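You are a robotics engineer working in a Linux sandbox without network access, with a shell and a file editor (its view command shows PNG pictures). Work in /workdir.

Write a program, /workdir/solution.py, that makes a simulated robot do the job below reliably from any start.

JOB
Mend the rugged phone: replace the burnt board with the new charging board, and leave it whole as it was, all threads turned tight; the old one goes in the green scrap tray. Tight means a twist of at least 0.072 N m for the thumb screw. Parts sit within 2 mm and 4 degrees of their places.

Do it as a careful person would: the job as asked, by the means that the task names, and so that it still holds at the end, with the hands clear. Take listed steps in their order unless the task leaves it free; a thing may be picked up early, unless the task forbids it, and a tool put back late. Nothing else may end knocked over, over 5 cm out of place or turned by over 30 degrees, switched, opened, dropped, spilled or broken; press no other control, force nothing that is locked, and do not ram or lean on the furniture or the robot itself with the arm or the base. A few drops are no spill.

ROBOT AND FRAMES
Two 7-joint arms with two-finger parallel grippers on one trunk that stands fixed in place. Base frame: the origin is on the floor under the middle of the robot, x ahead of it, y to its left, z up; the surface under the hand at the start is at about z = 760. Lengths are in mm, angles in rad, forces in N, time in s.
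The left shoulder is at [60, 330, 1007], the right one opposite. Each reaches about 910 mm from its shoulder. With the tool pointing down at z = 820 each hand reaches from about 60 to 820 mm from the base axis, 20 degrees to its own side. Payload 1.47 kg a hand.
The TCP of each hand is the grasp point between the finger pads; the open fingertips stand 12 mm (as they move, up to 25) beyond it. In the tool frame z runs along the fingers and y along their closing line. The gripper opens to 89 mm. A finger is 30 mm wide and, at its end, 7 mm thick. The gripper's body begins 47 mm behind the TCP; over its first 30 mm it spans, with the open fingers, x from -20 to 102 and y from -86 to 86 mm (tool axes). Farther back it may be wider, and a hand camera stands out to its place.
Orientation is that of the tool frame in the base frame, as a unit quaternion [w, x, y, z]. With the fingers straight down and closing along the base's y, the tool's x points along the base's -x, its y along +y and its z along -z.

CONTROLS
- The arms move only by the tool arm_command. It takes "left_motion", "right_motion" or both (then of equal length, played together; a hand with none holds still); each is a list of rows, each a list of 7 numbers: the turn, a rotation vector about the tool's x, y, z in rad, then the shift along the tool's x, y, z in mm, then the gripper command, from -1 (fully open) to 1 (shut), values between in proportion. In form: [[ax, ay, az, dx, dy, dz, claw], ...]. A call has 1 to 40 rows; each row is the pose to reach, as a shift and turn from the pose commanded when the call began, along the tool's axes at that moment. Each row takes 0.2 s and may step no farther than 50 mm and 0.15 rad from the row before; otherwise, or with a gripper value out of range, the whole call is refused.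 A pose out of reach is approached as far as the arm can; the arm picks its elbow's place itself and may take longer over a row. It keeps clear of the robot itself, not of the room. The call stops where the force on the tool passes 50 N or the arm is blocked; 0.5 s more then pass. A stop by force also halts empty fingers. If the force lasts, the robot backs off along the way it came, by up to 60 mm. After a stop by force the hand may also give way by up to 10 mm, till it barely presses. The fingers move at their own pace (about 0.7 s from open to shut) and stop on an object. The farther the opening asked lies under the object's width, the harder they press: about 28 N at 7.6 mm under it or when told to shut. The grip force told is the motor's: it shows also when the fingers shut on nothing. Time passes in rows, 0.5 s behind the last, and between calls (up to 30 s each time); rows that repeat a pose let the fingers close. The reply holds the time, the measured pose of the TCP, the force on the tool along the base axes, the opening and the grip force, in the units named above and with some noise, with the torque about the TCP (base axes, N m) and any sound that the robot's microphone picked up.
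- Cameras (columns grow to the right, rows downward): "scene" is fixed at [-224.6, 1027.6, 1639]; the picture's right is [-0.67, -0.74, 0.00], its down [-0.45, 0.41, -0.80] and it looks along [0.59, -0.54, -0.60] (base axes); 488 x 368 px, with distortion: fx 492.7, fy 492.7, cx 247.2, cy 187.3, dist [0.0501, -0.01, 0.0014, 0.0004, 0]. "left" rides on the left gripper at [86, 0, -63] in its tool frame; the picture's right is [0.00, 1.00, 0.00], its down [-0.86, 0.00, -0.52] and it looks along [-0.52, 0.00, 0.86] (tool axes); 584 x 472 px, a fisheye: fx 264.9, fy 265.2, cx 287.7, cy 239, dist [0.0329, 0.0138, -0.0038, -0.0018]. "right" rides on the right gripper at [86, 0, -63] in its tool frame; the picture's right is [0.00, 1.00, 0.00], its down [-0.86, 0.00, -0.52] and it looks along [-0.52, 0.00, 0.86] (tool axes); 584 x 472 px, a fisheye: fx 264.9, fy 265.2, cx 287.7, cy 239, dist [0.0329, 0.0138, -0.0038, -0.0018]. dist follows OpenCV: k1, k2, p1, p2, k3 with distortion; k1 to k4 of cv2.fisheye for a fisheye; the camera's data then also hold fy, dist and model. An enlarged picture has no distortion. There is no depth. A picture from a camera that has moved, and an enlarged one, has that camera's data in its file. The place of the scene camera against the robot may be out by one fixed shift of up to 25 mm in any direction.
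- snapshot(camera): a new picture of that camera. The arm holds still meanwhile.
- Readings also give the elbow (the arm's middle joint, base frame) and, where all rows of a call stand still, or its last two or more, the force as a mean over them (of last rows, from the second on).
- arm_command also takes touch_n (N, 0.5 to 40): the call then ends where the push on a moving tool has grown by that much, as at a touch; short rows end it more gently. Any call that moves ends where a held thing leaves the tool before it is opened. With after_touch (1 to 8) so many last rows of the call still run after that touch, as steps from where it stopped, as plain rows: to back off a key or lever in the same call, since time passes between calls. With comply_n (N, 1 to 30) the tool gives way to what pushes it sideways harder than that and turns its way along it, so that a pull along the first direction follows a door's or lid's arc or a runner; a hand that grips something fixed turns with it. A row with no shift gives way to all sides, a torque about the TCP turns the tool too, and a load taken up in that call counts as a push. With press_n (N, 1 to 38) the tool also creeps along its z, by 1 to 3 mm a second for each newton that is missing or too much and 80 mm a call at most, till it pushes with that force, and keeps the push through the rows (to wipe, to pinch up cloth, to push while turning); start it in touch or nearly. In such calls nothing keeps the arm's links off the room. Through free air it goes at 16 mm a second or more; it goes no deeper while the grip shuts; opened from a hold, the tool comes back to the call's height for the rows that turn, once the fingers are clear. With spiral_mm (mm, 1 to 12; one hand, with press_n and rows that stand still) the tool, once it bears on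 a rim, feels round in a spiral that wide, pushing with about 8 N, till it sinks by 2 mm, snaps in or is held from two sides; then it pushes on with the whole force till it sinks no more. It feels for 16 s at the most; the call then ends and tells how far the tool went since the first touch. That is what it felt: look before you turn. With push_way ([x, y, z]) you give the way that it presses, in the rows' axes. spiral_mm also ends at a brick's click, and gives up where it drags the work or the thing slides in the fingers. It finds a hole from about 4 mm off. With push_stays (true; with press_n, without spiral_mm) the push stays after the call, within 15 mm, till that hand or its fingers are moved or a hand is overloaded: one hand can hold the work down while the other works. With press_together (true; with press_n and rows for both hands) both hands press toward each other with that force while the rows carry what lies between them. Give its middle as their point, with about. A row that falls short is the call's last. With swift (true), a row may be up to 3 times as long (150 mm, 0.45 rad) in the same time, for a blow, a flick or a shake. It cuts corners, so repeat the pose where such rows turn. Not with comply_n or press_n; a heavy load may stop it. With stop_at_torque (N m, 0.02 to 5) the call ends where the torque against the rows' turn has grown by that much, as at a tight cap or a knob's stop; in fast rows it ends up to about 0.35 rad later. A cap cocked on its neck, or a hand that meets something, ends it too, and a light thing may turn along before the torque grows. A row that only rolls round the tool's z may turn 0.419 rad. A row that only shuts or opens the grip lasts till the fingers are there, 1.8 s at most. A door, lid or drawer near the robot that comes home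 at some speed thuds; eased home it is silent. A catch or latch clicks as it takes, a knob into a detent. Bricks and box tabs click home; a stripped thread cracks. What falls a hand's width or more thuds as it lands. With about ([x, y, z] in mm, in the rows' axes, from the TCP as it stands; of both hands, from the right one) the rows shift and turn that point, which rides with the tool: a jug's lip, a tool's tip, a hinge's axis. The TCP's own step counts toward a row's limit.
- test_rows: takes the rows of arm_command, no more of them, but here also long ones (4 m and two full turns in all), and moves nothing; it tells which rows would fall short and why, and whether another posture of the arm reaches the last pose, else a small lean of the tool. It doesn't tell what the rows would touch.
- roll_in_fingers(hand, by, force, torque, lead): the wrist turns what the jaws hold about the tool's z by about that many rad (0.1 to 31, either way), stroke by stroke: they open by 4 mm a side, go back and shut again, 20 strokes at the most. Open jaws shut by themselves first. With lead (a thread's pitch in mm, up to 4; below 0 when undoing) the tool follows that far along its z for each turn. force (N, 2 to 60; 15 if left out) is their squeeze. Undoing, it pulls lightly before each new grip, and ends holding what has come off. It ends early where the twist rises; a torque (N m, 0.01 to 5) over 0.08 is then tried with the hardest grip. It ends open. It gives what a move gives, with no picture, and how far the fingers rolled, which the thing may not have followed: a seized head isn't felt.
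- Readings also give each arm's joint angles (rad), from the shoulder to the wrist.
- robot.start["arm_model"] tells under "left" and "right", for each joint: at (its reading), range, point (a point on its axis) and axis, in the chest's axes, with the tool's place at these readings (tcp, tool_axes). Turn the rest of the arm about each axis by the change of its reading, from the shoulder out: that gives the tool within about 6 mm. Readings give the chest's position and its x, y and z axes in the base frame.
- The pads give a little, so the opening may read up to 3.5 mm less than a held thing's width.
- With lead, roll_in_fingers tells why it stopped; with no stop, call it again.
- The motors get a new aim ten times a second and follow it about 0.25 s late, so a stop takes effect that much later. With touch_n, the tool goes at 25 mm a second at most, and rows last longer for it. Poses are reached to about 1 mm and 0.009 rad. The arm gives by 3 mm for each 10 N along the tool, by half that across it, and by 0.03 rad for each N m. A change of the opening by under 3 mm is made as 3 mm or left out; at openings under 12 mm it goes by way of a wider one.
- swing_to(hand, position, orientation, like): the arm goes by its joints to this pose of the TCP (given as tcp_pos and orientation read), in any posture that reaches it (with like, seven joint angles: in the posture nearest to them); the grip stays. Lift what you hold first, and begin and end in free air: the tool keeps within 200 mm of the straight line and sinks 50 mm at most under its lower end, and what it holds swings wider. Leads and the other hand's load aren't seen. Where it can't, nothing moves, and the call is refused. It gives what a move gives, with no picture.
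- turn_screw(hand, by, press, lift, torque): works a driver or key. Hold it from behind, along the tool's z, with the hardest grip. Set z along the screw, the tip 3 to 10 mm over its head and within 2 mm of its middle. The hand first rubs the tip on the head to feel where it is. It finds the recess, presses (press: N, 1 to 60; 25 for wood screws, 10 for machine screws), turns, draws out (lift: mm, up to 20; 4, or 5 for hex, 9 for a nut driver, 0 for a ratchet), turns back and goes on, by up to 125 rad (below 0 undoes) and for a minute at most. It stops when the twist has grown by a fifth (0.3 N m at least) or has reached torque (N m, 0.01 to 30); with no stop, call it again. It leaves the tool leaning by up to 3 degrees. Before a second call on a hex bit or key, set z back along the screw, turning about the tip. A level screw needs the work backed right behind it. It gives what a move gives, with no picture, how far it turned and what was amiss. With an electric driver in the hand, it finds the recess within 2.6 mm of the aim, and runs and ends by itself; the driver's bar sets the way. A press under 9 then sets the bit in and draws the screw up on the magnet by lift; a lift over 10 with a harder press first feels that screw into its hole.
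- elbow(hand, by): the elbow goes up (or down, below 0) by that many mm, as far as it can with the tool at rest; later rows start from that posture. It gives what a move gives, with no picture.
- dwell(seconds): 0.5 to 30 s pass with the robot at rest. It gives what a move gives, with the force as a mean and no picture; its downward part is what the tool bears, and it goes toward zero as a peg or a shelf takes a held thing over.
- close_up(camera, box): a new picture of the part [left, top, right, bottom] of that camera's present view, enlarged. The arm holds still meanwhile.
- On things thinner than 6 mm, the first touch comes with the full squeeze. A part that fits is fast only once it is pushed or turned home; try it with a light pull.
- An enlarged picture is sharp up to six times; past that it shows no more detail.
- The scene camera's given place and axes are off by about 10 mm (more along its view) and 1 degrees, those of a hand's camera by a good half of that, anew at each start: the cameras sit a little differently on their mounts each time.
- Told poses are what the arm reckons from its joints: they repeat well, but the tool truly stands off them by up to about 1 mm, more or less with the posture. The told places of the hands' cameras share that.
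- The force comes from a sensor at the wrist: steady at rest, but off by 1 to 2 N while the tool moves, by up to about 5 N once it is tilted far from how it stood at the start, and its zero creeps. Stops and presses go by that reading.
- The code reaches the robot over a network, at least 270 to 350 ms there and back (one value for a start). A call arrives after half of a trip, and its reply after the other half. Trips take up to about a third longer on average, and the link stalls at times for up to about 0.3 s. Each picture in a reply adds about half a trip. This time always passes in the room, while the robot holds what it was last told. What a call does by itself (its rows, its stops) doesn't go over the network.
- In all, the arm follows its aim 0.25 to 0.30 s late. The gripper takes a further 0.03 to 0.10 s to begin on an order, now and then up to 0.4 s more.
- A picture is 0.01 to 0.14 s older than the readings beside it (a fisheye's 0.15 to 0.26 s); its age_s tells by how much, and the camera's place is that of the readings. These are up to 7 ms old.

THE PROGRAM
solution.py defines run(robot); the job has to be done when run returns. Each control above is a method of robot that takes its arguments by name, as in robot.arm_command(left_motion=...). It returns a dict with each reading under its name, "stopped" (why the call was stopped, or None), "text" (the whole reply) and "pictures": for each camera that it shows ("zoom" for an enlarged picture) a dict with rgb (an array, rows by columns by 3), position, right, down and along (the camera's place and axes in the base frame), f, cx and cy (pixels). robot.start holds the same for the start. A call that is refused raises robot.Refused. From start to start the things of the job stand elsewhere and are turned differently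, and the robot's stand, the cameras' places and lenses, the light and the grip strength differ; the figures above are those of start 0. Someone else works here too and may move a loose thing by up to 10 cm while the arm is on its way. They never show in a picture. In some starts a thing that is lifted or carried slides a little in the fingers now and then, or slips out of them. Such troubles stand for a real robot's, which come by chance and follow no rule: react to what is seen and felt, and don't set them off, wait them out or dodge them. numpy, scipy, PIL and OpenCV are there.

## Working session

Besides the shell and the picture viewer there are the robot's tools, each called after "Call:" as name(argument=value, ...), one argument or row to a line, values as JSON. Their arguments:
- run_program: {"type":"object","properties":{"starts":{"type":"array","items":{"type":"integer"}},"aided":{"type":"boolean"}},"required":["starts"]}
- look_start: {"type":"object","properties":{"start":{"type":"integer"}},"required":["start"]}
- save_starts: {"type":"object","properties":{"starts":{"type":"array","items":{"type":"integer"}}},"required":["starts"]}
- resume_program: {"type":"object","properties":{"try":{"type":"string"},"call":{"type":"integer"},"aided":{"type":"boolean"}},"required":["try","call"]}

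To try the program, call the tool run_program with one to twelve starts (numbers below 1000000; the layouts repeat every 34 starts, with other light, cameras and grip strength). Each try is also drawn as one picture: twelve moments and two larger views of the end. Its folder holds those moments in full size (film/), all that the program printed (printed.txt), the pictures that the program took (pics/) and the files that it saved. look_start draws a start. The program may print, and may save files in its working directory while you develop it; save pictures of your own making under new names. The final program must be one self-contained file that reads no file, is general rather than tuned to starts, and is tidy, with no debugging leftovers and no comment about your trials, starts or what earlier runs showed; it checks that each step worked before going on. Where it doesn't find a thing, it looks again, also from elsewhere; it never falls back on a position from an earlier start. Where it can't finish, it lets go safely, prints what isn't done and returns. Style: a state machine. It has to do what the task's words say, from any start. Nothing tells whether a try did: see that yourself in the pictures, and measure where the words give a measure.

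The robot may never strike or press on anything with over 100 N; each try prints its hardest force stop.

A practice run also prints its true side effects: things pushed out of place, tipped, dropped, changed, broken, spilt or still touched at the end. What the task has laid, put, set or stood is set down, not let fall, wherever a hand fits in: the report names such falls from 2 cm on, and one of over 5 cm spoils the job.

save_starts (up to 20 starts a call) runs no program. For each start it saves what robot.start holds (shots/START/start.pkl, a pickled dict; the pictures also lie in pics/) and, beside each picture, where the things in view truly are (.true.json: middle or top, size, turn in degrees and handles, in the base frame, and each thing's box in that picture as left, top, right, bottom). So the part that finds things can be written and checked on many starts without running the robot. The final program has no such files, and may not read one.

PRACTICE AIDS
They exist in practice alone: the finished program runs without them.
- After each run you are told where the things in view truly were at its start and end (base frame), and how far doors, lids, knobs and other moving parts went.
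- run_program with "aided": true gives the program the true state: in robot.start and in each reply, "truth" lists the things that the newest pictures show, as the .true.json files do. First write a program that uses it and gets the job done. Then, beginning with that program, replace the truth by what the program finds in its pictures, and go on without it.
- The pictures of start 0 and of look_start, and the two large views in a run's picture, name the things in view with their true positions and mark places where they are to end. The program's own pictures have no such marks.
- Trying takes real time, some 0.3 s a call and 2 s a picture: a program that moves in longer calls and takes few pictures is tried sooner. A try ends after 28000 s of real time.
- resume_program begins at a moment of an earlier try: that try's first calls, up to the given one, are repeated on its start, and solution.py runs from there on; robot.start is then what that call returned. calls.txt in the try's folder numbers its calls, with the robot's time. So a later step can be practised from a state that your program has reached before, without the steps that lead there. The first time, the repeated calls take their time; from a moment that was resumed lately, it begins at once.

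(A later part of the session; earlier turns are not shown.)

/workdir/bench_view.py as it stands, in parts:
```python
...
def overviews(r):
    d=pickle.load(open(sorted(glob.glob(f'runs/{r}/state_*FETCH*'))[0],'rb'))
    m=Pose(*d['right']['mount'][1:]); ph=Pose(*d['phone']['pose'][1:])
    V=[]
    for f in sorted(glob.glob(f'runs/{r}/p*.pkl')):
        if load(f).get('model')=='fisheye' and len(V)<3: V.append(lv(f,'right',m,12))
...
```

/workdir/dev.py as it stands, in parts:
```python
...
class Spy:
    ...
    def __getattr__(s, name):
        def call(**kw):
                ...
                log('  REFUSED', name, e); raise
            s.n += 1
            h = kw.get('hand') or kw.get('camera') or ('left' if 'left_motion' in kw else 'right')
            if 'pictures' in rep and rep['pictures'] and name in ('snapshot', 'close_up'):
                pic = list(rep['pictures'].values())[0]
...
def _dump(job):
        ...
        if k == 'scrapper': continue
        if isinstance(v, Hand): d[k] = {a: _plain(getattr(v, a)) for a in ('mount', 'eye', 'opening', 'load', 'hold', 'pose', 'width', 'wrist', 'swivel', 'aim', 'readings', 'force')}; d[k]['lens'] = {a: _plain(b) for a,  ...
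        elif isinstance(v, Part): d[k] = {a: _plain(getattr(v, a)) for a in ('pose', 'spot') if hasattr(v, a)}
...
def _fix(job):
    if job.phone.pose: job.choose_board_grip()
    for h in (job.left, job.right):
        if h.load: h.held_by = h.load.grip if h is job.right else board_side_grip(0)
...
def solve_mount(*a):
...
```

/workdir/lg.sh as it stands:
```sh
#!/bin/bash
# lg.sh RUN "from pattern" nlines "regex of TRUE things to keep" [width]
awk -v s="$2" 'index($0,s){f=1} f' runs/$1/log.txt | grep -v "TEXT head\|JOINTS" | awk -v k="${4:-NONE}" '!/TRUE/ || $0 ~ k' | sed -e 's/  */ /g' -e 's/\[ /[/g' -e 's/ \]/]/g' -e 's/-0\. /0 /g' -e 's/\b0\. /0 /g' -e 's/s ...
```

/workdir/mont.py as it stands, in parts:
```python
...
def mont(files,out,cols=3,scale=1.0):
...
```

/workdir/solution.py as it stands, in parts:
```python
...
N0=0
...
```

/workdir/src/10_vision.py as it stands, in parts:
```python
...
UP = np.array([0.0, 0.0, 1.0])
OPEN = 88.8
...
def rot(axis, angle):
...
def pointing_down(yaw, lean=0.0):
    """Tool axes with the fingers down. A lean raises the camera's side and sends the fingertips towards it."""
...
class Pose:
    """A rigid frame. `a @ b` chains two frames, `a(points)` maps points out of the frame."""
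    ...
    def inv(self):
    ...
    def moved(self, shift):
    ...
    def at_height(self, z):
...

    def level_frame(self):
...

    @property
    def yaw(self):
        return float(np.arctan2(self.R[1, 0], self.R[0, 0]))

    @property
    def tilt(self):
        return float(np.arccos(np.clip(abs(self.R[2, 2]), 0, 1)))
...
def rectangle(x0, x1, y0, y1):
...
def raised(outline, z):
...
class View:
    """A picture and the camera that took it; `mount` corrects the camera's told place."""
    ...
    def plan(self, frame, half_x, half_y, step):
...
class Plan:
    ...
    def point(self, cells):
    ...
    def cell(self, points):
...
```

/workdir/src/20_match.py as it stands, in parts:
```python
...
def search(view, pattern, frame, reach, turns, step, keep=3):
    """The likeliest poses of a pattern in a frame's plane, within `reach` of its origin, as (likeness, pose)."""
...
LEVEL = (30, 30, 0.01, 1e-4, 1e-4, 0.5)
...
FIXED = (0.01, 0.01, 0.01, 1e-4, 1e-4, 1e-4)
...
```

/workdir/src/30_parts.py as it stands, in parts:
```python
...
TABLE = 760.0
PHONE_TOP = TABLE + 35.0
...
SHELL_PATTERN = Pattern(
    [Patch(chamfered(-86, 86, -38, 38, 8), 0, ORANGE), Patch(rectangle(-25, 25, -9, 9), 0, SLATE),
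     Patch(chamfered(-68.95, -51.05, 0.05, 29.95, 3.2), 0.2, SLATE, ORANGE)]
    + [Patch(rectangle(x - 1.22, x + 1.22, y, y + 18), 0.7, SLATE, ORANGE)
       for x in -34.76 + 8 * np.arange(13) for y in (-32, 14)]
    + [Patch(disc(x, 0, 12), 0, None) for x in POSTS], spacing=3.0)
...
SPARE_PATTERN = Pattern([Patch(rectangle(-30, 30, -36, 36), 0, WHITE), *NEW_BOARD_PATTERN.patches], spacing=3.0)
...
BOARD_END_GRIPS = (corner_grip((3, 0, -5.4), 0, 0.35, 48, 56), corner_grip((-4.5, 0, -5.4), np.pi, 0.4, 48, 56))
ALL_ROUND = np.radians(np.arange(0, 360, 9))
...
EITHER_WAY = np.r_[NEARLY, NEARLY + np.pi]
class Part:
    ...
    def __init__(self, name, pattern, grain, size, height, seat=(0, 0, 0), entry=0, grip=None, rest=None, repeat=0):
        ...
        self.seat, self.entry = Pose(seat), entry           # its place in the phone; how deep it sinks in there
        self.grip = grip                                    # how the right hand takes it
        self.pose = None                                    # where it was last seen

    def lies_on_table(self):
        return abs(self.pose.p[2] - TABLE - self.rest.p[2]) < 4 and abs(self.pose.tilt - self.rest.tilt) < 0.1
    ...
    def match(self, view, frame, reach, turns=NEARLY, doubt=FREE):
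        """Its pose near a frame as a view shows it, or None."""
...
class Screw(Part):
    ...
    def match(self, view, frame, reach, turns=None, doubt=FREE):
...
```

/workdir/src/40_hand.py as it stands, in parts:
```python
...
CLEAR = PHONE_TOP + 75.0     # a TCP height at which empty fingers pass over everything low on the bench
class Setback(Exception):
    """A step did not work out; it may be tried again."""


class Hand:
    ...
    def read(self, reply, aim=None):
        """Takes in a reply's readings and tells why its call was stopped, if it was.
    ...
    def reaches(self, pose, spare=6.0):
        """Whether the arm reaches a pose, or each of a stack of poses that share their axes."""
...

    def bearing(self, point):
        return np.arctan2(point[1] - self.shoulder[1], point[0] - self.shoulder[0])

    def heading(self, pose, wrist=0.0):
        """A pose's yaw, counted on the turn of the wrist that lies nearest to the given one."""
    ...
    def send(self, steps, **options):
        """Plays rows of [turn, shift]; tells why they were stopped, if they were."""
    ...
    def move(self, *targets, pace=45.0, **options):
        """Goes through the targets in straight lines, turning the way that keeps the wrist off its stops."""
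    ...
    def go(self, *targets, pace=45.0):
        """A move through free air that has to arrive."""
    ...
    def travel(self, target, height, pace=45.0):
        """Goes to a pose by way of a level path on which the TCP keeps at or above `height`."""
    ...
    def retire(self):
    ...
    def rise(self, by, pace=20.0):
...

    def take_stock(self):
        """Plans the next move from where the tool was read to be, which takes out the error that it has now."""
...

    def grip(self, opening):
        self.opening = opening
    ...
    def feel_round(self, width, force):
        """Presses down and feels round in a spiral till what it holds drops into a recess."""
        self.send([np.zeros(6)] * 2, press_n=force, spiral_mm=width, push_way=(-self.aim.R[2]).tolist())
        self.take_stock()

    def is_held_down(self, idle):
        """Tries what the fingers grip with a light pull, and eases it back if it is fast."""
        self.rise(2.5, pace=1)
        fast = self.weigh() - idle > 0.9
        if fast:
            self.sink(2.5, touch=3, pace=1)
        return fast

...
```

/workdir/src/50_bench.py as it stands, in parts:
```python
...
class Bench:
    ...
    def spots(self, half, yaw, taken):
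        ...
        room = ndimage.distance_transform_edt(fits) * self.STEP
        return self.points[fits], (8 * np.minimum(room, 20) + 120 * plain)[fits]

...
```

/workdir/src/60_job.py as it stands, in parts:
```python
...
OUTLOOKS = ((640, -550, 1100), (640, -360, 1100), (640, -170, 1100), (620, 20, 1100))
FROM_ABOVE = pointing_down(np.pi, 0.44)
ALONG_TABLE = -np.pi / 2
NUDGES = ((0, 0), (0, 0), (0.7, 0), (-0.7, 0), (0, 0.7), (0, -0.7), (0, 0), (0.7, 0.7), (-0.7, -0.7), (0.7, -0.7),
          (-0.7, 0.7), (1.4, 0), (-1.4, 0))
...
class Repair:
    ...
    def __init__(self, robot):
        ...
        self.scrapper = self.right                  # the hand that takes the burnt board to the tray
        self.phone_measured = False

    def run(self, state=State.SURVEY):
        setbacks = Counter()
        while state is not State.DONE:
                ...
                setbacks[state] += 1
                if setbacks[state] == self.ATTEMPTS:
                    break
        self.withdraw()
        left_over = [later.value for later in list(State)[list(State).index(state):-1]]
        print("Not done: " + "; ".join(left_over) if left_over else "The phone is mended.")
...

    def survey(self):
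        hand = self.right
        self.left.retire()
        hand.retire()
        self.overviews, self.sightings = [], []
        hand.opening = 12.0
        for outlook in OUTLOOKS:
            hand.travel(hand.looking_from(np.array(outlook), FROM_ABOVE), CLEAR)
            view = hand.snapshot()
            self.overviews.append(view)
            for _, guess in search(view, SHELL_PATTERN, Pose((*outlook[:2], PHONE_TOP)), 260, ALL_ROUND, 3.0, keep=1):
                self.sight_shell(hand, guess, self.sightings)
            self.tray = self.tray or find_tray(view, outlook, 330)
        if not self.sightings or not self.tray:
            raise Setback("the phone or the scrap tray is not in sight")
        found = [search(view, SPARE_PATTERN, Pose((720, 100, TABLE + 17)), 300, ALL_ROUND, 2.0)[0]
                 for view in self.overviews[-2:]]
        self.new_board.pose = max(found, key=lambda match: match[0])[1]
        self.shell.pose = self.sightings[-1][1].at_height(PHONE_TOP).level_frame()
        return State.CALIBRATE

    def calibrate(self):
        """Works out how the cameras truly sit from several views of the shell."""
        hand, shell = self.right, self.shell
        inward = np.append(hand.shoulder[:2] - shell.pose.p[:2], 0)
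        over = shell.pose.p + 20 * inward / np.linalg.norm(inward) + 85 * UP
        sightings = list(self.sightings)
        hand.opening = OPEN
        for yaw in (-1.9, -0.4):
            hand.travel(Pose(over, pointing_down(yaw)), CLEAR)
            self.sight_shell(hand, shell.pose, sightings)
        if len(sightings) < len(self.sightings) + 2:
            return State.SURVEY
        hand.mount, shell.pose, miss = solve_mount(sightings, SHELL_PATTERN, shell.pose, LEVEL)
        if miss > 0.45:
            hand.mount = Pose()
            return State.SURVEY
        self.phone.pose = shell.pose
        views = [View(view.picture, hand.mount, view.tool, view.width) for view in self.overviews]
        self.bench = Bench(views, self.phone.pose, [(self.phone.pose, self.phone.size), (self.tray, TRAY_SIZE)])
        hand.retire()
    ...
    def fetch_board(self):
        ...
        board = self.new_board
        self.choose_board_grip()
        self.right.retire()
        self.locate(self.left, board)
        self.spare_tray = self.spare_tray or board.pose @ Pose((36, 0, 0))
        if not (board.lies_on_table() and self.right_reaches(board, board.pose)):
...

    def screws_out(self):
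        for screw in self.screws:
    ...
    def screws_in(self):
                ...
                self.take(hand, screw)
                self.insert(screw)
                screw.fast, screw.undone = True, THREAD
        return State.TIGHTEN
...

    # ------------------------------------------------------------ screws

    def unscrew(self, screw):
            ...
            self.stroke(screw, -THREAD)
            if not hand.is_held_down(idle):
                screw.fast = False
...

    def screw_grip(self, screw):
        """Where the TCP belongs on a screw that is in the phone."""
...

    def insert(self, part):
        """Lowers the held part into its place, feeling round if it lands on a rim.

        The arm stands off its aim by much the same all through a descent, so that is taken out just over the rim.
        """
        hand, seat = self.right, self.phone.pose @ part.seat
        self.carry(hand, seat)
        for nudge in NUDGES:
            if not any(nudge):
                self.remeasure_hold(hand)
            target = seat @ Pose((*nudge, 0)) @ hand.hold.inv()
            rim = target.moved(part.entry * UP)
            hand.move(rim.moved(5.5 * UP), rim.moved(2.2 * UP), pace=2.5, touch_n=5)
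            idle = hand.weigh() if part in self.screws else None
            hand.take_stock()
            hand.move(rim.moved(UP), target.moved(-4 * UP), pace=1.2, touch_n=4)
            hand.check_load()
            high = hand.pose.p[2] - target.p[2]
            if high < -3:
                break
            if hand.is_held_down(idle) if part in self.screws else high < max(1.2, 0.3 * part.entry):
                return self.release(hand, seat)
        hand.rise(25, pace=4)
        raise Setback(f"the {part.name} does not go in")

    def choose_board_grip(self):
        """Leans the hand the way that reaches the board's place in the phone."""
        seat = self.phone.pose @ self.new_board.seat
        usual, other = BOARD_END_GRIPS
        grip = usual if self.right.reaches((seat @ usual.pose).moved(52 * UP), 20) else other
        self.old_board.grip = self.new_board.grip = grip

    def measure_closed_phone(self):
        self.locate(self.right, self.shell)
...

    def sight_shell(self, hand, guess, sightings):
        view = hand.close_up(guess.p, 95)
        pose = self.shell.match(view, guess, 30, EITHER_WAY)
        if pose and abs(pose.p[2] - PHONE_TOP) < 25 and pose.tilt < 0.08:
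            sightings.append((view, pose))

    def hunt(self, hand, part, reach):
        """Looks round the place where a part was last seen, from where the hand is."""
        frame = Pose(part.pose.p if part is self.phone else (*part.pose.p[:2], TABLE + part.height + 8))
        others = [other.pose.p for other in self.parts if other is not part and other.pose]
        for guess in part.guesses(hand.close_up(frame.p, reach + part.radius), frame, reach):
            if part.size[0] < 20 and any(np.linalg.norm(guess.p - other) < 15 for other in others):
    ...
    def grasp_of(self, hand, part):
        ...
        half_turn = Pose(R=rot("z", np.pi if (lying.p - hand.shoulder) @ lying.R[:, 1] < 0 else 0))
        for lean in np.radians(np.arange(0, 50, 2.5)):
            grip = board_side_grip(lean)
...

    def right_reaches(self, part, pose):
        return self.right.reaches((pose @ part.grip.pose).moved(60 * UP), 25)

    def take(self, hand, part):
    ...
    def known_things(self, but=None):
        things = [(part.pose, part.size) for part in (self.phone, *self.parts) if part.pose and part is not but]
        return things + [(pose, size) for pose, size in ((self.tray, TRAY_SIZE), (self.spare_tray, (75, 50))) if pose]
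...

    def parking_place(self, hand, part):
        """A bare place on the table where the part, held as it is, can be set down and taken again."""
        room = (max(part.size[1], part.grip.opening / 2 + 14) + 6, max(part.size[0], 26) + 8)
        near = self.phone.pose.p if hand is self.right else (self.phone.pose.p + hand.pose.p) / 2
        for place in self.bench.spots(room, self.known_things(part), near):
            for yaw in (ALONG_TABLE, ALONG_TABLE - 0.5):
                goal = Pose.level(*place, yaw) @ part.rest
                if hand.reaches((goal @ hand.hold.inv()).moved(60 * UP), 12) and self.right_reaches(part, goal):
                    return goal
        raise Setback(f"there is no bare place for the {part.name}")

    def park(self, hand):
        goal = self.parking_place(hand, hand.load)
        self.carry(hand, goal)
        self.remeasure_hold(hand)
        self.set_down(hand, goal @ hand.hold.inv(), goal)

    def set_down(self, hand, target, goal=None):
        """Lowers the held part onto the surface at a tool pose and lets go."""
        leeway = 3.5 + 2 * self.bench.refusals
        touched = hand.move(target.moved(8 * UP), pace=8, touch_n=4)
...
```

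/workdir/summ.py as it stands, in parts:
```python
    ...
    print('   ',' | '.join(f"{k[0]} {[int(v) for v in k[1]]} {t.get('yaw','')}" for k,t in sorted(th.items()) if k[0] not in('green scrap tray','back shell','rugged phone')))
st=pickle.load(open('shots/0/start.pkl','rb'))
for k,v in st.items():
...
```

```bash
cd /workdir && for r in 68 76 80; do echo == $r; awk '/STATE CALIBRATE/{c++} c==1' runs/025_start$r/log.txt | grep "STATE\|mount \|fit\|close_up\|snapshot" | sed 's/  */ /g' | head -14 | cut -c1-110; done; grep -B14 "^    mount" runs/025_start80/log.txt | grep "fit\|mount\|close" | sed 's/  */ /g' | cut -c1-110 | tail -16
```

```text
== 68
STATE CALIBRATE after call 19
 #22 close_up [158, 40, 445, 327]
 fit [534.99 3.95 816.43] yaw -66.78 tilt 12.05 0.33
 fit [534.52 -8.9 779.18] yaw -64.31 tilt 12.84 0.36
 fit [530.39 -2.5 775.79] yaw -64.66 tilt 15.30 0.31
 fit [535.38 -0.87 807.72] yaw -64.46 tilt 0.05 0.97
 #25 close_up [172, 81, 442, 350]
 fit [539.55 -6.62 806.89] yaw -64.03 tilt 6.45 0.22
 fit [551.42 -15.06 797.53] yaw -62.96 tilt 3.79 0.16
 fit [529.06 2.18 818.32] yaw -64.82 tilt 11.26 0.29
 fit [540.92 -13.01 809.57] yaw -63.94 tilt 7.93 0.20
STATE SURVEY after call 25
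 #29 snapshot 
 #31 close_up [64, 0, 166, 102]
== 76
STATE CALIBRATE after call 19
 #22 close_up [168, 47, 454, 333]
 fit [ 616.05 -259.57 806.76] yaw -99.17 tilt 13.50 0.28
 fit [ 612.25 -273.09 772.67] yaw -88.86 tilt 14.64 0.39
 fit [ 612.09 -265.17 771.06] yaw -88.83 tilt 14.34 0.41
 fit [ 612.47 -282.69 771.13] yaw -88.82 tilt 17.66 0.39
 #25 close_up [166, 91, 434, 359]
 fit [ 609.66 -269.46 796.47] yaw -79.26 tilt 15.07 0.27
 fit [ 621.17 -275.5 781.01] yaw -88.90 tilt 0.34 0.87
 fit [ 620.99 -267.5 781.02] yaw -88.89 tilt 0.29 0.98
 fit [ 621.33 -283.5 781.06] yaw -88.90 tilt 0.36 0.79
STATE SURVEY after call 25
 #29 snapshot 
 #31 close_up [34, 162, 169, 297]
== 80
STATE CALIBRATE after call 20
 #23 close_up [167, 49, 449, 331]
 fit [ 633.43 -190.18 816.91] yaw -77.13 tilt 11.11 0.31
 fit [ 631.17 -188.18 806.92] yaw -75.94 tilt 1.39 0.60
 fit [ 629.11 -180.28 807.22] yaw -75.46 tilt 0.78 0.80
 fit [ 633.13 -195.76 807.32] yaw -75.45 tilt 0.76 0.99
 #26 close_up [168, 90, 434, 357]
 fit [ 628.98 -200.74 804.79] yaw -74.01 tilt 6.60 0.21
 fit [ 627.31 -200.49 806.48] yaw -75.08 tilt 6.94 0.26
 fit [ 620.2 -191.41 816.17] yaw -75.41 tilt 11.82 0.29
 fit [ 623.53 -206.59 814.25] yaw -76.05 tilt 10.54 0.31
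STATE SURVEY after call 26
 #30 snapshot 
 #32 close_up [391, 328, 494, 431]
 fit [ 633.58 -190.03 816.82] yaw -77.17 tilt 10.96 0.31
 fit [ 631.26 -187.93 807.26] yaw -75.44 tilt 0.79 0.87
 fit [ 629.26 -180.16 807.28] yaw -75.45 tilt 0.78 0.79
 fit [ 633.28 -195.64 807.36] yaw -75.44 tilt 0.77 0.99
 #650 close_up [168, 90, 435, 357]
 fit [ 632.64 -201.1 799.81] yaw -72.94 tilt 6.32 0.15
 fit [ 621.51 -199.23 815. ] yaw -75.48 tilt 10.50 0.30
 fit [ 625.72 -193.21 807.68] yaw -75.42 tilt 0.46 0.88
 fit [ 621.02 -206.24 816.5 ] yaw -75.83 tilt 11.61 0.26
 mount [-5.19 -3.08 12.78] [ 0.29 0.6 -0.37] pose [ 634.79 -195.43 795. ] yaw -74.80 tilt 0.00 0.19
 #655 close_up [201, 149, 375, 323]
 fit [ 629.58 -199.51 798.1 ] yaw -74.78 tilt 0.91 0.99
 fit [ 629.58 -199.51 798.1 ] yaw -74.78 tilt 0.91 0.99
 fit [ 627.47 -191.78 798.04] yaw -74.78 tilt 0.59 0.88
 fit [ 631.68 -207.22 797.89] yaw -74.78 tilt 0.64 0.87
 mount [-8.43 -1.14 2.82] [0.51 0.56 0.08] pose [ 634.79 -195.43 795. ] yaw -74.80 tilt 0.00 0.04
```

```bash
cd /workdir && for r in 023_start36 023_start45 024_start38 024_start39; do echo == $r; awk '/STATE SCREWS_IN/{f=1} /STATE TIGHTEN/{f=0} f' runs/$r/log.txt | grep -A1 "touch_n': 4} .*w14\| 4r\[0. 0. 0. 0. 0. 0. 0.95\]" | grep -v "^--\|JOINTS\|TEXT" | sed -e 's/  */ /g' -e 's/.*\(#[0-9]*\) t[0-9]* r \([0-9]*r\).*-> \(\[[^]]*\]\) F\(\[[^]]*\]\).*/\1 \2 \3 F\4/' -e 's/TRUE thumb screw//' -e 's/\.0\b//g' | awk '{printf "%s;", $0} /^ ?\[/{print ""}' | cut -c1-260; done
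```

```text
== 023_start36
#244 8r [649.4, 73.9, 826] F[0.6, -0.9, 0.6];  [649, 73, 800] 82 0;#250 9r [649.3, 73.7, 825.8] F[0.9, -0.1, 0.6];  [649, 73, 800] 82 0;#269 8r [596.8, -70.4, 826.3] F[0.7, -1.3, 0.6];  [597, -72, 800] 5 0;#275 9r [597.2, -70.3, 826.5] F[0.6, -0.5, 0.6]; TRUE 
== 023_start45
#272 9r [653.3, -32.9, 825.2] F[-1.6, 2.5, 0.9]; TRUE rugged phone [702, -93, 783] -51 0;#291 8r [749.4, -153.8, 826.5] F[-0.5, 1, 0.6]; TRUE rugged phone [702, -93, 783] -52 0;#297 9r [749.6, -154, 826.5] F[-0.3, 0.9, 0.7];  [749, -154, 800] -153 0;#302 9r [7
== 024_start38
#295 8r [559.5, 41.9, 825.8] F[0.3, 0.2, 0.3]; TRUE back shell [563, -36, 794] -87 0;#317 8r [567.3, -111.8, 825.7] F[0.6, 0.2, 0.7]; TRUE charging board [566, -92, 784] -86 0;
== 024_start39
#303 9r [548.3, -22.8, 825.2] F[0.2, 0.7, -0.2]; TRUE rugged phone [560, -100, 783] -81 0;#325 9r [572.6, -177.1, 829.1] F[-0.1, 0.6, -0.4]; TRUE back shell [561, -100, 794] -81 0;#331 9r [572.2, -176.3, 825.9] F[0.7, 1.4, -0.2]; TRUE back shell [560, -100, 79
```

```bash
cd /workdir && ./lg.sh 023_start36 " #243 " 22 "screw" 110 | grep -v "^ fit\|discs"; ./lg.sh 024_start39 " #324 " 22 "screw" 110| grep -v "^ fit\|discs"; for r in runs/02[34]_start*; do awk '/STATE SCREWS_OUT/{f=1} /STATE SHELL_OFF/{f=0} f' $r/log.txt | grep " 4r\[0. 0. 0. 0. 0. 0. " | sed -e 's/.*F\[.*, \(.*\)\] Mz.* w\([0-9]*\).*/\2:\1/' | tr '\n' ' '; echo; done
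```

```text
 #243 t490 r 4r[0 0 0 0 0 0 0.95] -> [648.7, 74, 830.5] F[0.27, -0.59, -0.06] w14/28 
 TRUE thumb screw [649, 73, 805] 82 0
 #244 t492 r 8r[0 0 0 0.11 0.21 8.76 0.95] T4 -> [649.4, 73.9, 826] F[0.6, -0.9, 0.6] w14/28 TOUCH8
 TRUE thumb screw [649, 73, 800] 82 0
 #245 t493 r 3r[0 0 0 0 0 -2.5 0.95] -> [649.4, 73.9, 826.6] F[0.4, -1.3, -2.4] w14/28 
 TRUE thumb screw [649, 73, 801] 82 0
 #246 t495 r 4r[0 0 0 0 0 0 0.95] -> [648.9, 74.3, 828.4] F[0.31, -0.96, -0.56] w14/28 
 TRUE thumb screw [649, 74, 803] 82 0
 #247 close_up [250, 259, 338, 347]
 TRUE thumb screw [649, 73, 803] 82 0
 #248 t498 r 5r[0 0 0 -0.1 -0.28 -2.81 0.95] T5 -> [648.7, 74.2, 831.5] F[0, -0.8, -0.2] w14/28 
 TRUE thumb screw [649, 74, 806] 82 0
 #249 t499 r 4r[0 0 0 0 0 0 0.95] -> [648.6, 74.2, 831.2] F[0.13, -0.69, -0.31] w14/28 
 #250 t502 r 9r[0 0 0 -0.04 0.37 9.46 0.95] T4 -> [649.3, 73.7, 825.8] F[0.9, -0.1, 0.6] w14/28 TOUCH9
 TRUE thumb screw [649, 73, 800] 82 0
 #251 t503 r 3r[0 0 0 0 0 -2.5 0.95] -> [649.5, 73.7, 826.7] F[0.1, -1, -1.9] w14/28 
 TRUE thumb screw [649, 73, 801] 82 0
 #252 t505 r 4r[0 0 0 0 0 0 0.95] -> [649.5, 73.6, 827] F[0.25, -1.13, -2.26] w14/28 
 TRUE thumb screw [650, 73, 802] 82 0
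 #253 t506 r 3r[0 0 0 0 0 2.5 0.95] T3 -> [649.4, 73.9, 826.1] F[1.2, 0.5, -0.3] w14/28 
 TRUE thumb screw [649, 73, 801] 82 0
 #324 t626 r 4r[0 0 0 0 0 0 0.95] -> [572.5, -176.3, 830.7] F[0.08, 0.49, -0.41] w14.3/27 
 #325 t628 r 9r[0 0 0 -0.39 -0.22 8.86 0.95] T4 -> [572.6, -177.1, 829.1] F[-0.1, 0.6, -0.4] w14.3/28 TOUCH5
 TRUE thumb screw [573, -178, 803] 104 0
 #326 t629 r 3r[0 0 0 0 0 -2.5 0.95] -> [572.1, -177.1, 831.1] F[-0.3, 0.4, -0.7] w14.3/28 
 TRUE thumb screw [572, -177, 805] 104 0
 #327 t631 r 4r[0 0 0 0 0 0 0.95] -> [572.2, -176.8, 831.9] F[-0.22, 0.49, -0.72] w14.3/28 
 TRUE thumb screw [572, -177, 806] 104 0
 #328 close_up [239, 266, 335, 362]
 #329 t633 r 4r[0 0 0 0.29 0.08 0.79 0.95] T5 -> [572.6, -176.4, 831] F[0, 0.5, -0.8] w14.3/28 
 TRUE thumb screw [572, -177, 805] 105 0
 #330 t635 r 4r[0 0 0 0 0 0 0.95] -> [572.5, -176.4, 831] F[0.06, 0.47, -0.83] w14.3/28 
 #331 t638 r 9r[-0.01 0 0 -0.34 -0.15 9.16 0.95] T4 -> [572.2, -176.3, 825.9] F[0.7, 1.4, -0.2] w14/28 TOUCH9
 TRUE thumb screw [572, -176, 800] 110 0
 #332 t639 r 3r[0 0 0 0.02 0 -2.5 0.95] -> [571.7, -176.7, 827.6] F[1, 3, -0.9] w14/27 
 TRUE thumb screw [572, -176, 802] 110 0
 #333 t641 r 4r[0 0 0 0 0 0 0.95] -> [571.5, -177.1, 827.7] F[0.07, 0.85, -0.85] w14/28 
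 TRUE thumb screw [572, -176, 802] 109 0
 #334 t643 r 5r[0 0 0 -0.76 0.54 -2.85 0.95] T5 -> [572.7, -177.7, 831.4] F[0.1, 0.6, -0.7] w14/28 
 TRUE thumb screw [573, -177, 806] 110 0
 #335 t644 r 4r[0 0 0 0 0 0 0.95] -> [572.6, -177.7, 831.4] F[0.19, 0.61, -0.73] w14/28 
 #336 t647 r 9r[0 0 0 0.32 -0.06 9.56 0.95] T4 -> [572.8, -177.1, 825.8] F[0.3, 0.4, -0.9] w14/28 TOUCH9
```

```bash
cd /workdir && python3 - <<'E'
def sub(p,a,b):
    s=open(p).read(); assert s.count(a)==1,(p,a,s.count(a)); open(p,'w').write(s.replace(a,b))
def between(p,a,b,new):
    s=open(p).read(); i=s.index(a); j=s.index(b,i); open(p,'w').write(s[:i]+new+s[j:])
H='src/40_hand.py'; J='src/60_job.py'
sub(H,'''    """A step did not work out; it may be tried again."""
''','''    """A step did not work out; it may be tried again, or the job may go back to an earlier state."""

    def __init__(self, reason, back_to=None):
        super().__init__(reason)
        self.back_to = back_to
''')
between(H,'    def take_stock(self):','    def grip(self','')
sub(H,'''push_way=(-self.aim.R[2]).tolist())
        self.take_stock()
''','''push_way=(-self.aim.R[2]).tolist())
        self.check_load()
''')
sub(H,'''    def is_held_down(self, idle):
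        """Tries what the fingers grip with a light pull, and eases it back if it is fast."""
        self.rise(2.5, pace=1)
        fast = self.weigh() - idle > 0.9
        if fast:
            self.sink(2.5, touch=3, pace=1)
''','''    def is_held_down(self, idle, pull):
        """Tries what the fingers grip with a light pull of some mm, and eases it back if it is fast."""
        self.rise(pull, pace=1)
        fast = self.weigh() - idle > 0.9
        if fast:
            self.sink(pull + 0.5, touch=3, pace=1)
''')
sub(J,'if not hand.is_held_down(idle):','if not hand.is_held_down(idle, 2.5):')
sub(J,'''                if setbacks[state] == self.ATTEMPTS:
                    break
''','''                if setbacks[state] == self.ATTEMPTS:
                    break
                state = getattr(trouble, "back_to", None) or state
''')
sub(J,'''        self.phone_measured = False

    def run''','''        self.phone_measured = False
        self.surveys = 0

    def run''')
between(J,'    def survey(self):','    def screws_out(self):','''    def survey(self):
        """Looks over the bench from a row of outlooks, which is another one each time."""
        hand = self.right
        self.left.retire()
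        hand.retire()
        self.overviews, self.sightings, self.tray = [], [], None
        hand.opening, hand.mount = 12.0, Pose()
        detour, self.surveys = DETOURS[self.surveys % len(DETOURS)], self.surveys + 1
        for outlook in np.add(OUTLOOKS, detour):
            hand.travel(hand.looking_from(outlook, FROM_ABOVE), CLEAR)
            view = hand.snapshot()
            self.overviews.append(view)
            likeness, guess = search(view, SHELL_PATTERN, Pose((*outlook[:2], PHONE_TOP)), 260, ALL_ROUND, 3.0)[0]
            if likeness > 0.5:
                self.sight_shell(hand, guess, self.sightings)
            self.tray = find_tray(view, outlook, 330) or self.tray
        if not self.sightings or not self.tray:
            raise Setback("the phone or the scrap tray is not in sight")
        self.shell.pose = self.sightings[-1][1].at_height(PHONE_TOP).level_frame()
        return State.CALIBRATE

    def calibrate(self):
        self.calibrate_right()
        self.phone.pose = self.shell.pose
        self.map_bench()
        self.calibrate_left()
        return State.FETCH_BOARD

    def fetch_board(self):
        """The spare tray is beyond the right hand's reach, so the left one brings the board over."""
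        board = self.new_board
        board.grip = BOARD_END_GRIPS[0]
        self.right.retire()
        self.locate(self.left, board)
        self.spare_tray = self.spare_tray or board.pose @ Pose((36, 0, 0))
        if not (board.lies_on_table() and self.right_reaches(board.pose, board.grip)):
            self.take(self.left, board)
            self.park(self.left)
        self.left.retire()
        return State.SCREWS_OUT

''')
sub(J,'''        self.choose_board_grip()
        (self.right if hand''','''        board.grip = self.board_grip()
        (self.right if hand''')
sub(J,'''        self.choose_board_grip()
        self.put_in(self.new_board)
        return State.SPEAKER_IN
''','''        board, needed = self.new_board, self.board_grip()
        if not self.right_reaches(board.pose, needed, 8):
            board.grip = BOARD_END_GRIPS[0]
            if not self.right_reaches(board.pose, board.grip, 8):
                raise Setback("the new board lies beyond the right hand's reach", State.FETCH_BOARD)
            self.locate(self.right, board)
            self.take(self.right, board)
            board.grip = needed
            self.park(self.right)
        board.grip = needed
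        self.put_in(board)
        return State.SPEAKER_IN
''')
sub(J,'''                self.insert(screw)
                screw.fast''','''                self.start_screw(screw)
                screw.fast''')
sub(J,'''    # ------------------------------------------------------------ screws
''','''    # ------------------------------------------------------------ getting ready

    def calibrate_right(self):
        """Works out how the right camera truly sits, from the views of the shell so far and two close ones."""
        hand, shell, sightings = self.right, self.shell, list(self.sightings)
        hand.mount, shell.pose, _ = solve_mount(sightings, SHELL_PATTERN, shell.pose, LEVEL)
        inward = np.append(hand.shoulder[:2] - shell.pose.p[:2], 0)
        over = shell.pose.p + 20 * inward / np.linalg.norm(inward) + 85 * UP
        hand.opening = OPEN
        for yaw in (-1.9, -0.4):
            hand.travel(Pose(over, pointing_down(yaw)), CLEAR)
            if not self.sight_shell(hand, shell.pose, sightings):
                raise Setback("the phone is not where it was seen", State.SURVEY)
        hand.mount, shell.pose, miss = solve_mount(sightings, SHELL_PATTERN, shell.pose, LEVEL)
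        if miss > 0.45:
            raise Setback("the views of the phone do not agree", State.SURVEY)
        hand.retire()

    def map_bench(self):
        views = [View(view.picture, self.right.mount, view.tool, view.width) for view in self.overviews]
        self.tray = find_tray(views[-1], self.tray.p, 40) or self.tray
        self.bench = Bench(views, self.phone.pose, [(self.phone.pose, self.phone.size), (self.tray, TRAY_SIZE)])
        found = [search(view, SPARE_PATTERN, Pose(view.camera.p + (100, 130, 0)).at_height(TABLE + 17), 300,
                        ALL_ROUND, 2.0)[0] for view in views[-2:]]
        self.new_board.pose = max(found, key=lambda match: match[0])[1]

    def calibrate_left(self):
        """Works out how the left camera truly sits, from one view of the shell."""
        hand, shell, sightings = self.left, self.shell, []
        for lean in np.radians(np.arange(0, 70, 5)):
            axes = pointing_down(np.pi + hand.bearing(shell.pose.p) + 0.35, lean)
            outlook = hand.looking_from(shell.pose.p - 280 * (axes @ hand.eye.R[:, 2]), axes)
            if hand.reaches(outlook, 15):
                break
        hand.go(Pose((380, 120, 1000), outlook.R), outlook)
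        if not self.sight_shell(hand, shell.pose, sightings):
            raise Setback("the left camera does not see the phone", State.SURVEY)
        hand.mount = solve_mount(sightings, SHELL_PATTERN, shell.pose, FIXED)[0]

    # ------------------------------------------------------------ screws
''')
between(J,'    def insert(self, part):','    def measure_closed_phone(self):','''    def insert(self, part):
        """Lowers the held part into its place, feeling round for the opening if it lands on a rim."""
        hand, seat = self.right, self.phone.pose @ part.seat
        self.carry(hand, seat)
        for _ in range(3):
            self.remeasure_hold(hand)
            high = self.lower_onto(seat)
            if high > part.leeway:
                high -= hand.feel_round(3, 4)
            if -3 < high < part.leeway:
                return self.release(hand, seat)
            hand.rise(part.entry + 6 - min(high, part.entry), pace=3)
        hand.rise(20, pace=4)
        raise Setback(f"the {part.name} does not go in")

    def lower_onto(self, seat):
        """Lowers the held part till it touches; tells how far over its seat it then is."""
        hand = self.right
        target = seat @ hand.hold.inv()
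        rim = target.moved(hand.load.entry * UP)
        if not hand.move(rim.moved(5.5 * UP), rim.moved(3 * UP), pace=2.5, touch_n=5):
            hand.move(target.moved(-4 * UP), pace=1.2, touch_n=4)
        hand.check_load()
        return hand.pose.p[2] - target.p[2]

    def board_grip(self):
        """The grip whose lean lets the right hand reach the board's place in the phone."""
        usual, other = BOARD_END_GRIPS
        return usual if self.right_reaches(self.phone.pose @ self.new_board.seat, usual, 17) else other

''')
sub(H,'''        """Presses down and feels round in a spiral till what it holds drops into a recess."""
        self.send(''','''        """Presses down and feels round in a spiral till what it holds drops into a recess; tells how far it sank."""
        before = self.pose.p[2]
        self.send(''')
sub(H,'''push_way=(-self.aim.R[2]).tolist())
        self.check_load()
''','''push_way=(-self.aim.R[2]).tolist())
        self.check_load()
        return before - self.pose.p[2]
''')
sub(J,'''    def screw_grip(self, screw):''','''    def start_screw(self, screw):
        """Sets the held screw on its post, here and there round the middle, till the thread takes it."""
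        hand, seat = self.right, self.phone.pose @ screw.seat
        self.carry(hand, seat)
        idle = hand.weigh()
        for nudge in NUDGES:
            if not any(nudge):
                self.remeasure_hold(hand)
            high = self.lower_onto(seat @ Pose((*nudge, 0)))
            if high < -3:
                break
            if high < 2 and hand.is_held_down(idle, 1.7):
                return self.release(hand, seat)
        hand.rise(25, pace=4)
        raise Setback(f"the {screw.name} does not take its thread")

    def screw_grip(self, screw):''')
between(J,'    def sight_shell(self','    def hunt(self','''    def sight_shell(self, hand, guess, sightings):
        """Adds a view of the shell, if it is there. To a camera that is not calibrated it may seem higher or lower."""
        view = hand.close_up(guess.p, 95)
        for higher in (0, 10, -10):
            pose = self.shell.match(view, guess.moved(higher * UP), 30, EITHER_WAY)
            if pose and abs(pose.p[2] - PHONE_TOP) < 35 and pose.tilt < 0.08:
                sightings.append((view, pose))
                return True
        return False

''')
sub(J,'for lean in np.radians(np.arange(0, 50, 2.5)):','for lean in np.radians(np.arange(27.5, 50, 2.5)):')
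sub(J,'''    def right_reaches(self, part, pose):
        return self.right.reaches((pose @ part.grip.pose).moved(60 * UP), 25)
''','''    def right_reaches(self, pose, grip, spare=25):
        return self.right.reaches((pose @ grip.pose).moved(60 * UP), spare)
''')
between(J,'    def parking_place(self','    def park(self','''    def parking_place(self, hand, part):
        """A bare place on the table where the part, held as it is, can be set down and taken again."""
        room = (max(part.size[0], 26) + 8, max(part.size[1], part.grip.opening / 2 + 14) + 6)
        taken, options = self.known_things(part), []
        for yaw in np.radians(np.arange(-180, 180, 22.5)):
            places, merit = self.bench.spots(room, yaw, taken)
            goals = Pose(places, rot("z", yaw)) @ part.rest
            tools = (goals @ hand.hold.inv(), goals @ part.grip.pose)
            usable = hand.reaches(tools[0].moved(60 * UP), 12) & self.right_reaches(goals, part.grip)
            usable &= hand.turns_to(tools[0]) & self.right.turns_to(tools[1])
            merit = (merit - np.linalg.norm(places - self.phone.pose.p, axis=1) - 0.5 * places[:, 0]
                     - 40 * np.linalg.norm(tools[0].R - hand.pose.R))
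            if usable.any():
                best = np.argmax(np.where(usable, merit, -np.inf))
                options.append((merit[best], Pose(goals.p[best], goals.R)))
        if not options:
            raise Setback(f"there is no bare place for the {part.name}")
        return max(options, key=lambda option: option[0])[1]

''')
sub(H,'''    def bearing(self, point):
        return np.arctan2(point[1] - self.shoulder[1], point[0] - self.shoulder[0])
''','''    def turns_to(self, pose):
        """Whether the wrist stays well off its stops at a pose."""
        return np.abs(self.heading(pose) - self.bearing(pose.p) - self.sign * np.pi) < self.ROLL_LIMIT - 0.3

    def bearing(self, point):
        return np.arctan2(point[..., 1] - self.shoulder[1], point[..., 0] - self.shoulder[0])
''')
sub(J,'ALONG_TABLE = -np.pi / 2\n','')
sub(J,'FROM_ABOVE =','DETOURS = ((0, 0, 0), (-50, 60, 0), (20, -50, -30), (-20, 110, 30))\nFROM_ABOVE =')
sub('src/30_parts.py','''        self.grip = grip  ''','''        self.leeway = max(1.2, 0.3 * entry)                 # it counts as in if it stops no higher than this
        self.grip = grip  ''')
sub('dev.py','    if job.phone.pose: job.choose_board_grip()\n','    if job.phone.pose: job.old_board.grip = job.new_board.grip = job.board_grip()\n')
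sub('dev.py',"            s.n += 1\n","            s.n += 1\n            if s.n > N0 + 800: raise RuntimeError('too many calls')\n")
sub('dev.py',"'aim', 'readings', 'force')}","'aim', 'readings', 'force', 'at_rest')}")
E
cat > t33.py <<'E'
"""offline parking on surveyed runs"""
from vlib import *
class Rb:
    def __init__(s): s.start=pickle.load(open('shots/0/start.pkl','rb'))
ims=[]
for r in sys.argv[1:]:
    d=pickle.load(open(sorted(glob.glob(f'runs/{r}/state_*FETCH*'))[0],'rb'))
    job=Repair(Rb()); job.right.mount=Pose(*d['right']['mount'][1:]); job.phone.pose=job.shell.pose=Pose(*d['phone']['pose'][1:]); job.tray=Pose(*d['tray'][1:])
    V=[f for f in sorted(glob.glob(f'runs/{r}/p*.pkl'),key=lambda f:int(f.split('/p')[-1][:-4])) if b'fisheye' in open(f,'rb').read()][-4:]
    job.overviews=[lv(f,'right',None,12) for f in V]
    lk=[search(v, SHELL_PATTERN, Pose((*v.camera.p[:2], PHONE_TOP)), 260, ALL_ROUND, 3.0)[0] for v in job.overviews] if 'L' in sys.argv[0] else []
    t=time.time(); job.map_bench(); B=job.bench
    b=job.new_board; b.grip=BOARD_END_GRIPS[0]; job.spare_tray=b.pose@Pose((36,0,0)); p0=b.pose.p
    pl=[lv(f,'right',job.right.mount,12).plan(Pose(B.points[140,70]),280,560,4) for f in V]
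    im=np.where((B.points[...,1:2]>-200),pl[2].rgb,pl[0].rgb); im=np.where(B.points[...,1:2]>0,pl[3].rgb,im)[...,::-1].astype(np.uint8).copy()
    im[~B.bare]=im[~B.bare]//3; im[B.raised]=(0,0,200); im=cv2.resize(im,None,fx=1.7,fy=1.7)
    out=[]
    def put(hand,part,grasp):
        hand.hold=grasp.inv()@part.pose; hand.pose=grasp
        try: g=job.parking_place(hand,part)
        except Setback: out.append(part.name[:7]+' NONE'); return
        part.pose=g; c=(pl[0].cell(g(raised(rectangle(-part.size[0],part.size[0],-part.size[1],part.size[1]),0)))*1.7).astype(np.int32)
        cv2.polylines(im,[c],True,(255,255,0),2); out.append('%d,%d/%d'%(g.p[0],g.p[1],np.degrees(g.yaw)))
    put(job.left,b,job.grasp_of(job.left,b)[0])
    for part in (*job.screws,job.shell,job.battery,job.speaker):
        part.pose=job.phone.pose@part.seat; put(job.right,part,part.pose@part.grip.pose)
    if not job.right_reaches(b.pose,job.board_grip(),8):
        g=b.pose@b.grip.pose; b.grip=job.board_grip(); out.append('regrip'); put(job.right,b,g)
    print(r[-3:],p0[:2].round(),*out,'%.1fs'%(time.time()-t),['%.2f'%l for l,_ in lk] or '')
    ims.append(im[::-1])
mont(ims,'v/a.png',6)
E
cp t33.py t33L.py; python3 t33L.py $(cd runs; ls -d 025_*)
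```

```text
t68 [685. 272.] 494,-226/-89 482,-126/-67 514,-286/-89 478,-630/-89 498,-358/157 594,-574/-67 5.1s ['0.63', '0.71', '0.95', '0.83']
t69 [743.  85.] 685,-178/-157 541,-410/-67 553,-470/-67 513,-578/-89 745,-242/-67 533,-750/-89 4.1s ['0.75', '0.96', '0.92', '0.85']
t70 [792. 279.] 727,-90/-112 591,-222/-112 647,-210/-89 615,-306/-112 703,-162/-112 575,-142/-112 4.4s ['0.73', '0.71', '0.96', '0.95']
t71 [807. 105.] 699,-14/-112 591,-338/-112 735,-218/-112 591,-454/-112 719,-274/-112 783,-178/-135 4.0s ['0.74', '0.96', '0.95', '0.94']
t74 [726. 106.] 512,-330/-112 484,-398/-89 656,-142/-89 468,-510/-89 688,-202/-89 596,-294/-89 4.0s ['0.75', '0.93', '0.81', '0.92']
t75 [851. 134.] 706,-38/-112 622,-362/-112 678,-374/-112 614,-470/-89 642,-678/-112 798,-206/-180 3.8s ['0.80', '0.95', '0.94', '0.95']
t76 [737. 133.] 634,-106/-89 530,-442/-89 506,-122/-89 518,-558/-89 534,-62/-89 750,-218/-89 3.5s ['0.74', '0.91', '0.90', '0.89']
t77 [728. 259.] 633,-22/-89 497,-298/-67 645,-102/-67 465,-502/-89 605,42/-67 509,-354/-45 3.4s ['0.77', '0.89', '0.77', '0.92']
t78 [738.  99.] 548,-326/-135 688,-250/-112 540,-402/-112 628,-342/-135 536,-470/-112 740,-210/-135 3.8s ['0.78', '0.95', '0.92', '0.96']
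t79 [858. 180.] 626,-214/89 606,-158/-89 626,-326/-45 670,-382/-112 750,-254/-45 614,-538/-180 4.3s ['0.66', '0.92', '0.91', '0.92']
t80 [786. 138.] 574,-26/-89 582,-370/-89 606,-422/-67 562,-530/-89 582,-690/-89 734,-126/-157 5.6s ['0.79', '0.94', '0.95', '0.95']
t83 [877. 199.] 609,-158/-180 605,-90/-89 621,-282/-89 661,-346/-112 633,-626/-89 613,-502/-180 5.0s ['0.79', '0.91', '0.91', '0.92']
```

View /workdir/v/a.png

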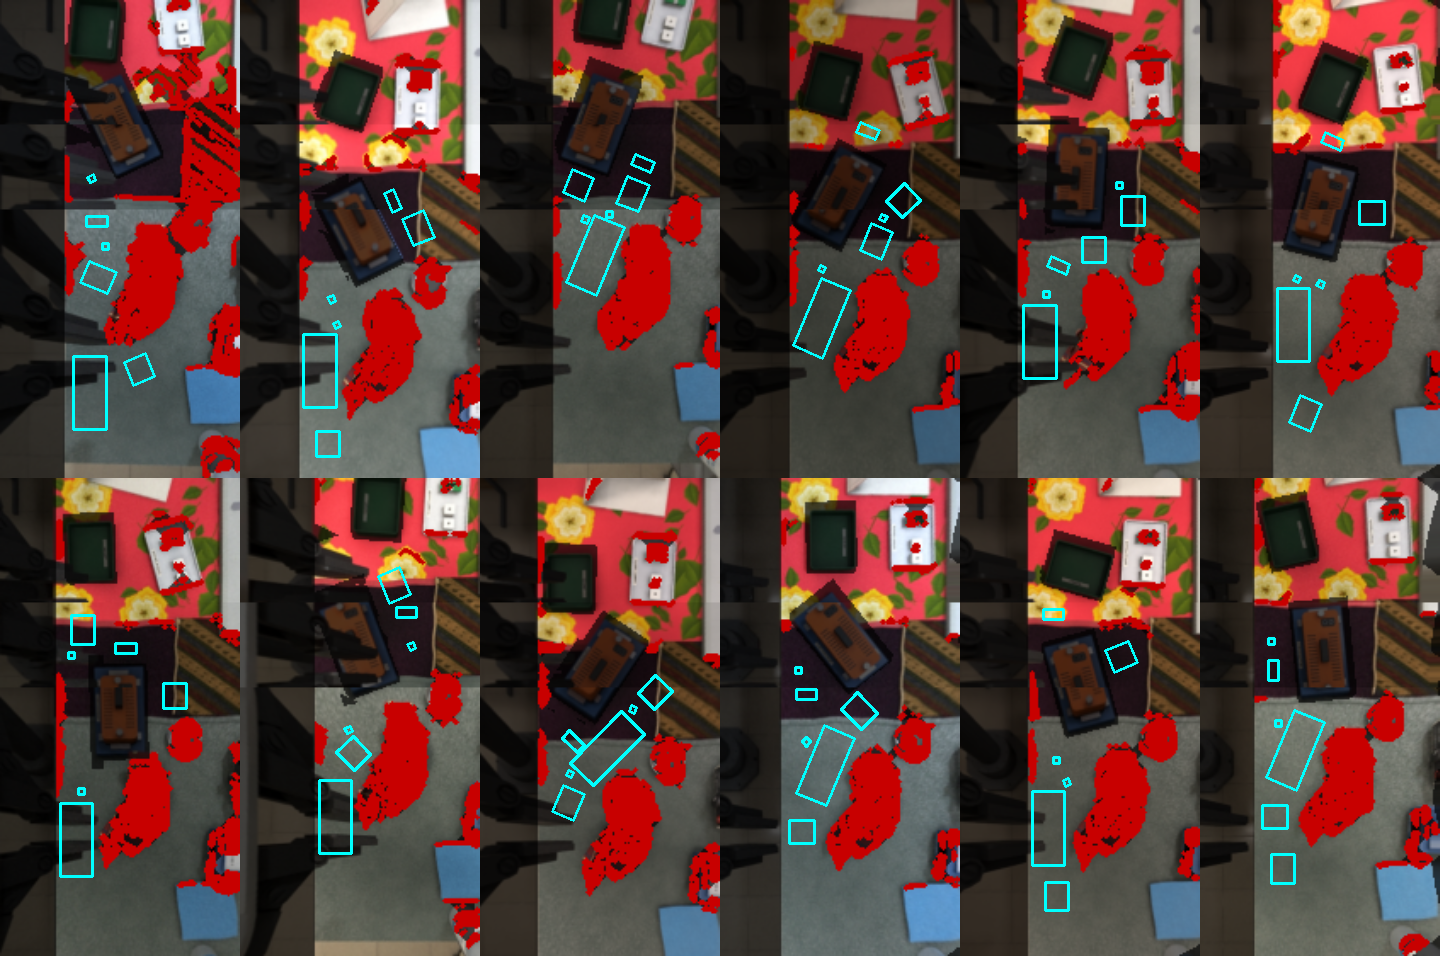

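```bash
cd /workdir && cat > ed.py <<'E'
def sub(p,a,b):
    s=open(p).read(); assert s.count(a)==1,(p,a,s.count(a)); open(p,'w').write(s.replace(a,b))
def between(p,a,b,new):
    s=open(p).read(); i=s.index(a); j=s.index(b,i); open(p,'w').write(s[:i]+new+s[j:])
V,M,P,H,B,J=['src/%s.py'%n for n in '10_vision 20_match 30_parts 40_hand 50_bench 60_job'.split()]
E
python3 - <<'E'
from ed import *
sub(J,'''            likeness, guess = search(view, SHELL_PATTERN, Pose((*outlook[:2], PHONE_TOP)), 260, ALL_ROUND, 3.0)[0]
            if likeness > 0.5:
                self.sight_shell(hand, guess, self.sightings)
''','''            guess = search(view, SHELL_PATTERN, Pose((*outlook[:2], PHONE_TOP)), 260, ALL_ROUND, 3.0)[0][1]
            self.sight_shell(hand, guess, self.sightings)
''')
sub(J,'''        room = (max(part.size[0], 26) + 8, max(part.size[1], part.grip.opening / 2 + 14) + 6)
''','')
sub(J,'self.bench.spots(room, yaw, taken)','self.bench.spots(part.room + 6, yaw, taken)')
sub(J,'''            merit = (merit - np.linalg.norm(places - self.phone.pose.p, axis=1) - 0.5 * places[:, 0]
                     - 40 * np.linalg.norm(tools[0].R - hand.pose.R))
''','''            way = sum(np.linalg.norm(places - end, axis=1) for end in (hand.pose.p, self.phone.pose.p))
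            merit = merit - 0.5 * (way + places[:, 0]) - 40 * np.linalg.norm(tools[0].R - hand.pose.R)
''')
sub(J,'things = [(part.pose, part.size) for','things = [(part.pose, part.room) for')
sub(P,'''    def lies_on_table(self):''','''    @property
    def room(self):
        """Half the length and width that it takes up with the open fingers round it."""
        return np.maximum(self.size, (24, self.grip.opening / 2 + 13) if self.grip else 0)

    def lies_on_table(self):''')
sub(B,'120 * plain','400 * plain')
E
python3 t33.py $(cd runs; ls -d 025_*)
```

```text
t68 [685. 272.] 490,-222/-89 482,-130/-67 634,-126/-67 478,-630/-89 502,-342/-45 598,-570/-67 5.1s 
t69 [743.  85.] 689,-154/-89 537,-398/-67 553,-470/-67 513,-598/-89 529,-754/-89 657,-726/-157 4.7s 
t70 [792. 279.] 731,-78/-112 587,-218/-112 559,-138/-89 595,-378/-112 651,-238/157 591,-554/-135 4.2s 
t71 [807. 105.] 707,-2/-89 731,-222/-112 591,-334/-112 591,-474/-112 591,-674/-112 711,-670/-180 3.8s 
t74 [726. 106.] 512,-326/-112 452,-102/-89 484,-402/-89 468,-526/-89 480,-682/-89 756,-442/-157 4.1s 
t75 [851. 134.] 702,-38/-89 618,-354/-112 618,-434/-112 614,-562/-89 630,-706/-89 798,-214/-180 3.8s 
t76 [737. 133.] 634,-106/-89 506,-126/-89 534,-438/-89 518,-558/-89 534,-702/-89 798,-442/-180 4.0s 
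t77 [728. 259.] 629,-6/-89 641,-82/-67 509,-290/-67 465,-502/-89 585,-578/-67 489,-370/-89 3.6s 
t78 [738.  99.] 592,182/-89 696,-234/-112 540,-370/-112 536,-494/-112 544,-734/-135 512,-626/-89 3.7s 
t79 [858. 180.] 626,-210/89 610,-138/-45 622,-322/-45 618,-458/-89 702,-342/-45 634,-630/22 3.9s 
t80 [786. 138.] 730,-98/-89 582,-366/-89 578,-434/-89 566,-554/-89 578,-698/-89 746,-182/-180 3.7s 
t83 [877. 199.] 609,-158/-180 605,-74/-89 629,-278/-89 617,-402/-89 629,-622/-89 709,-294/-45 3.6s 
```

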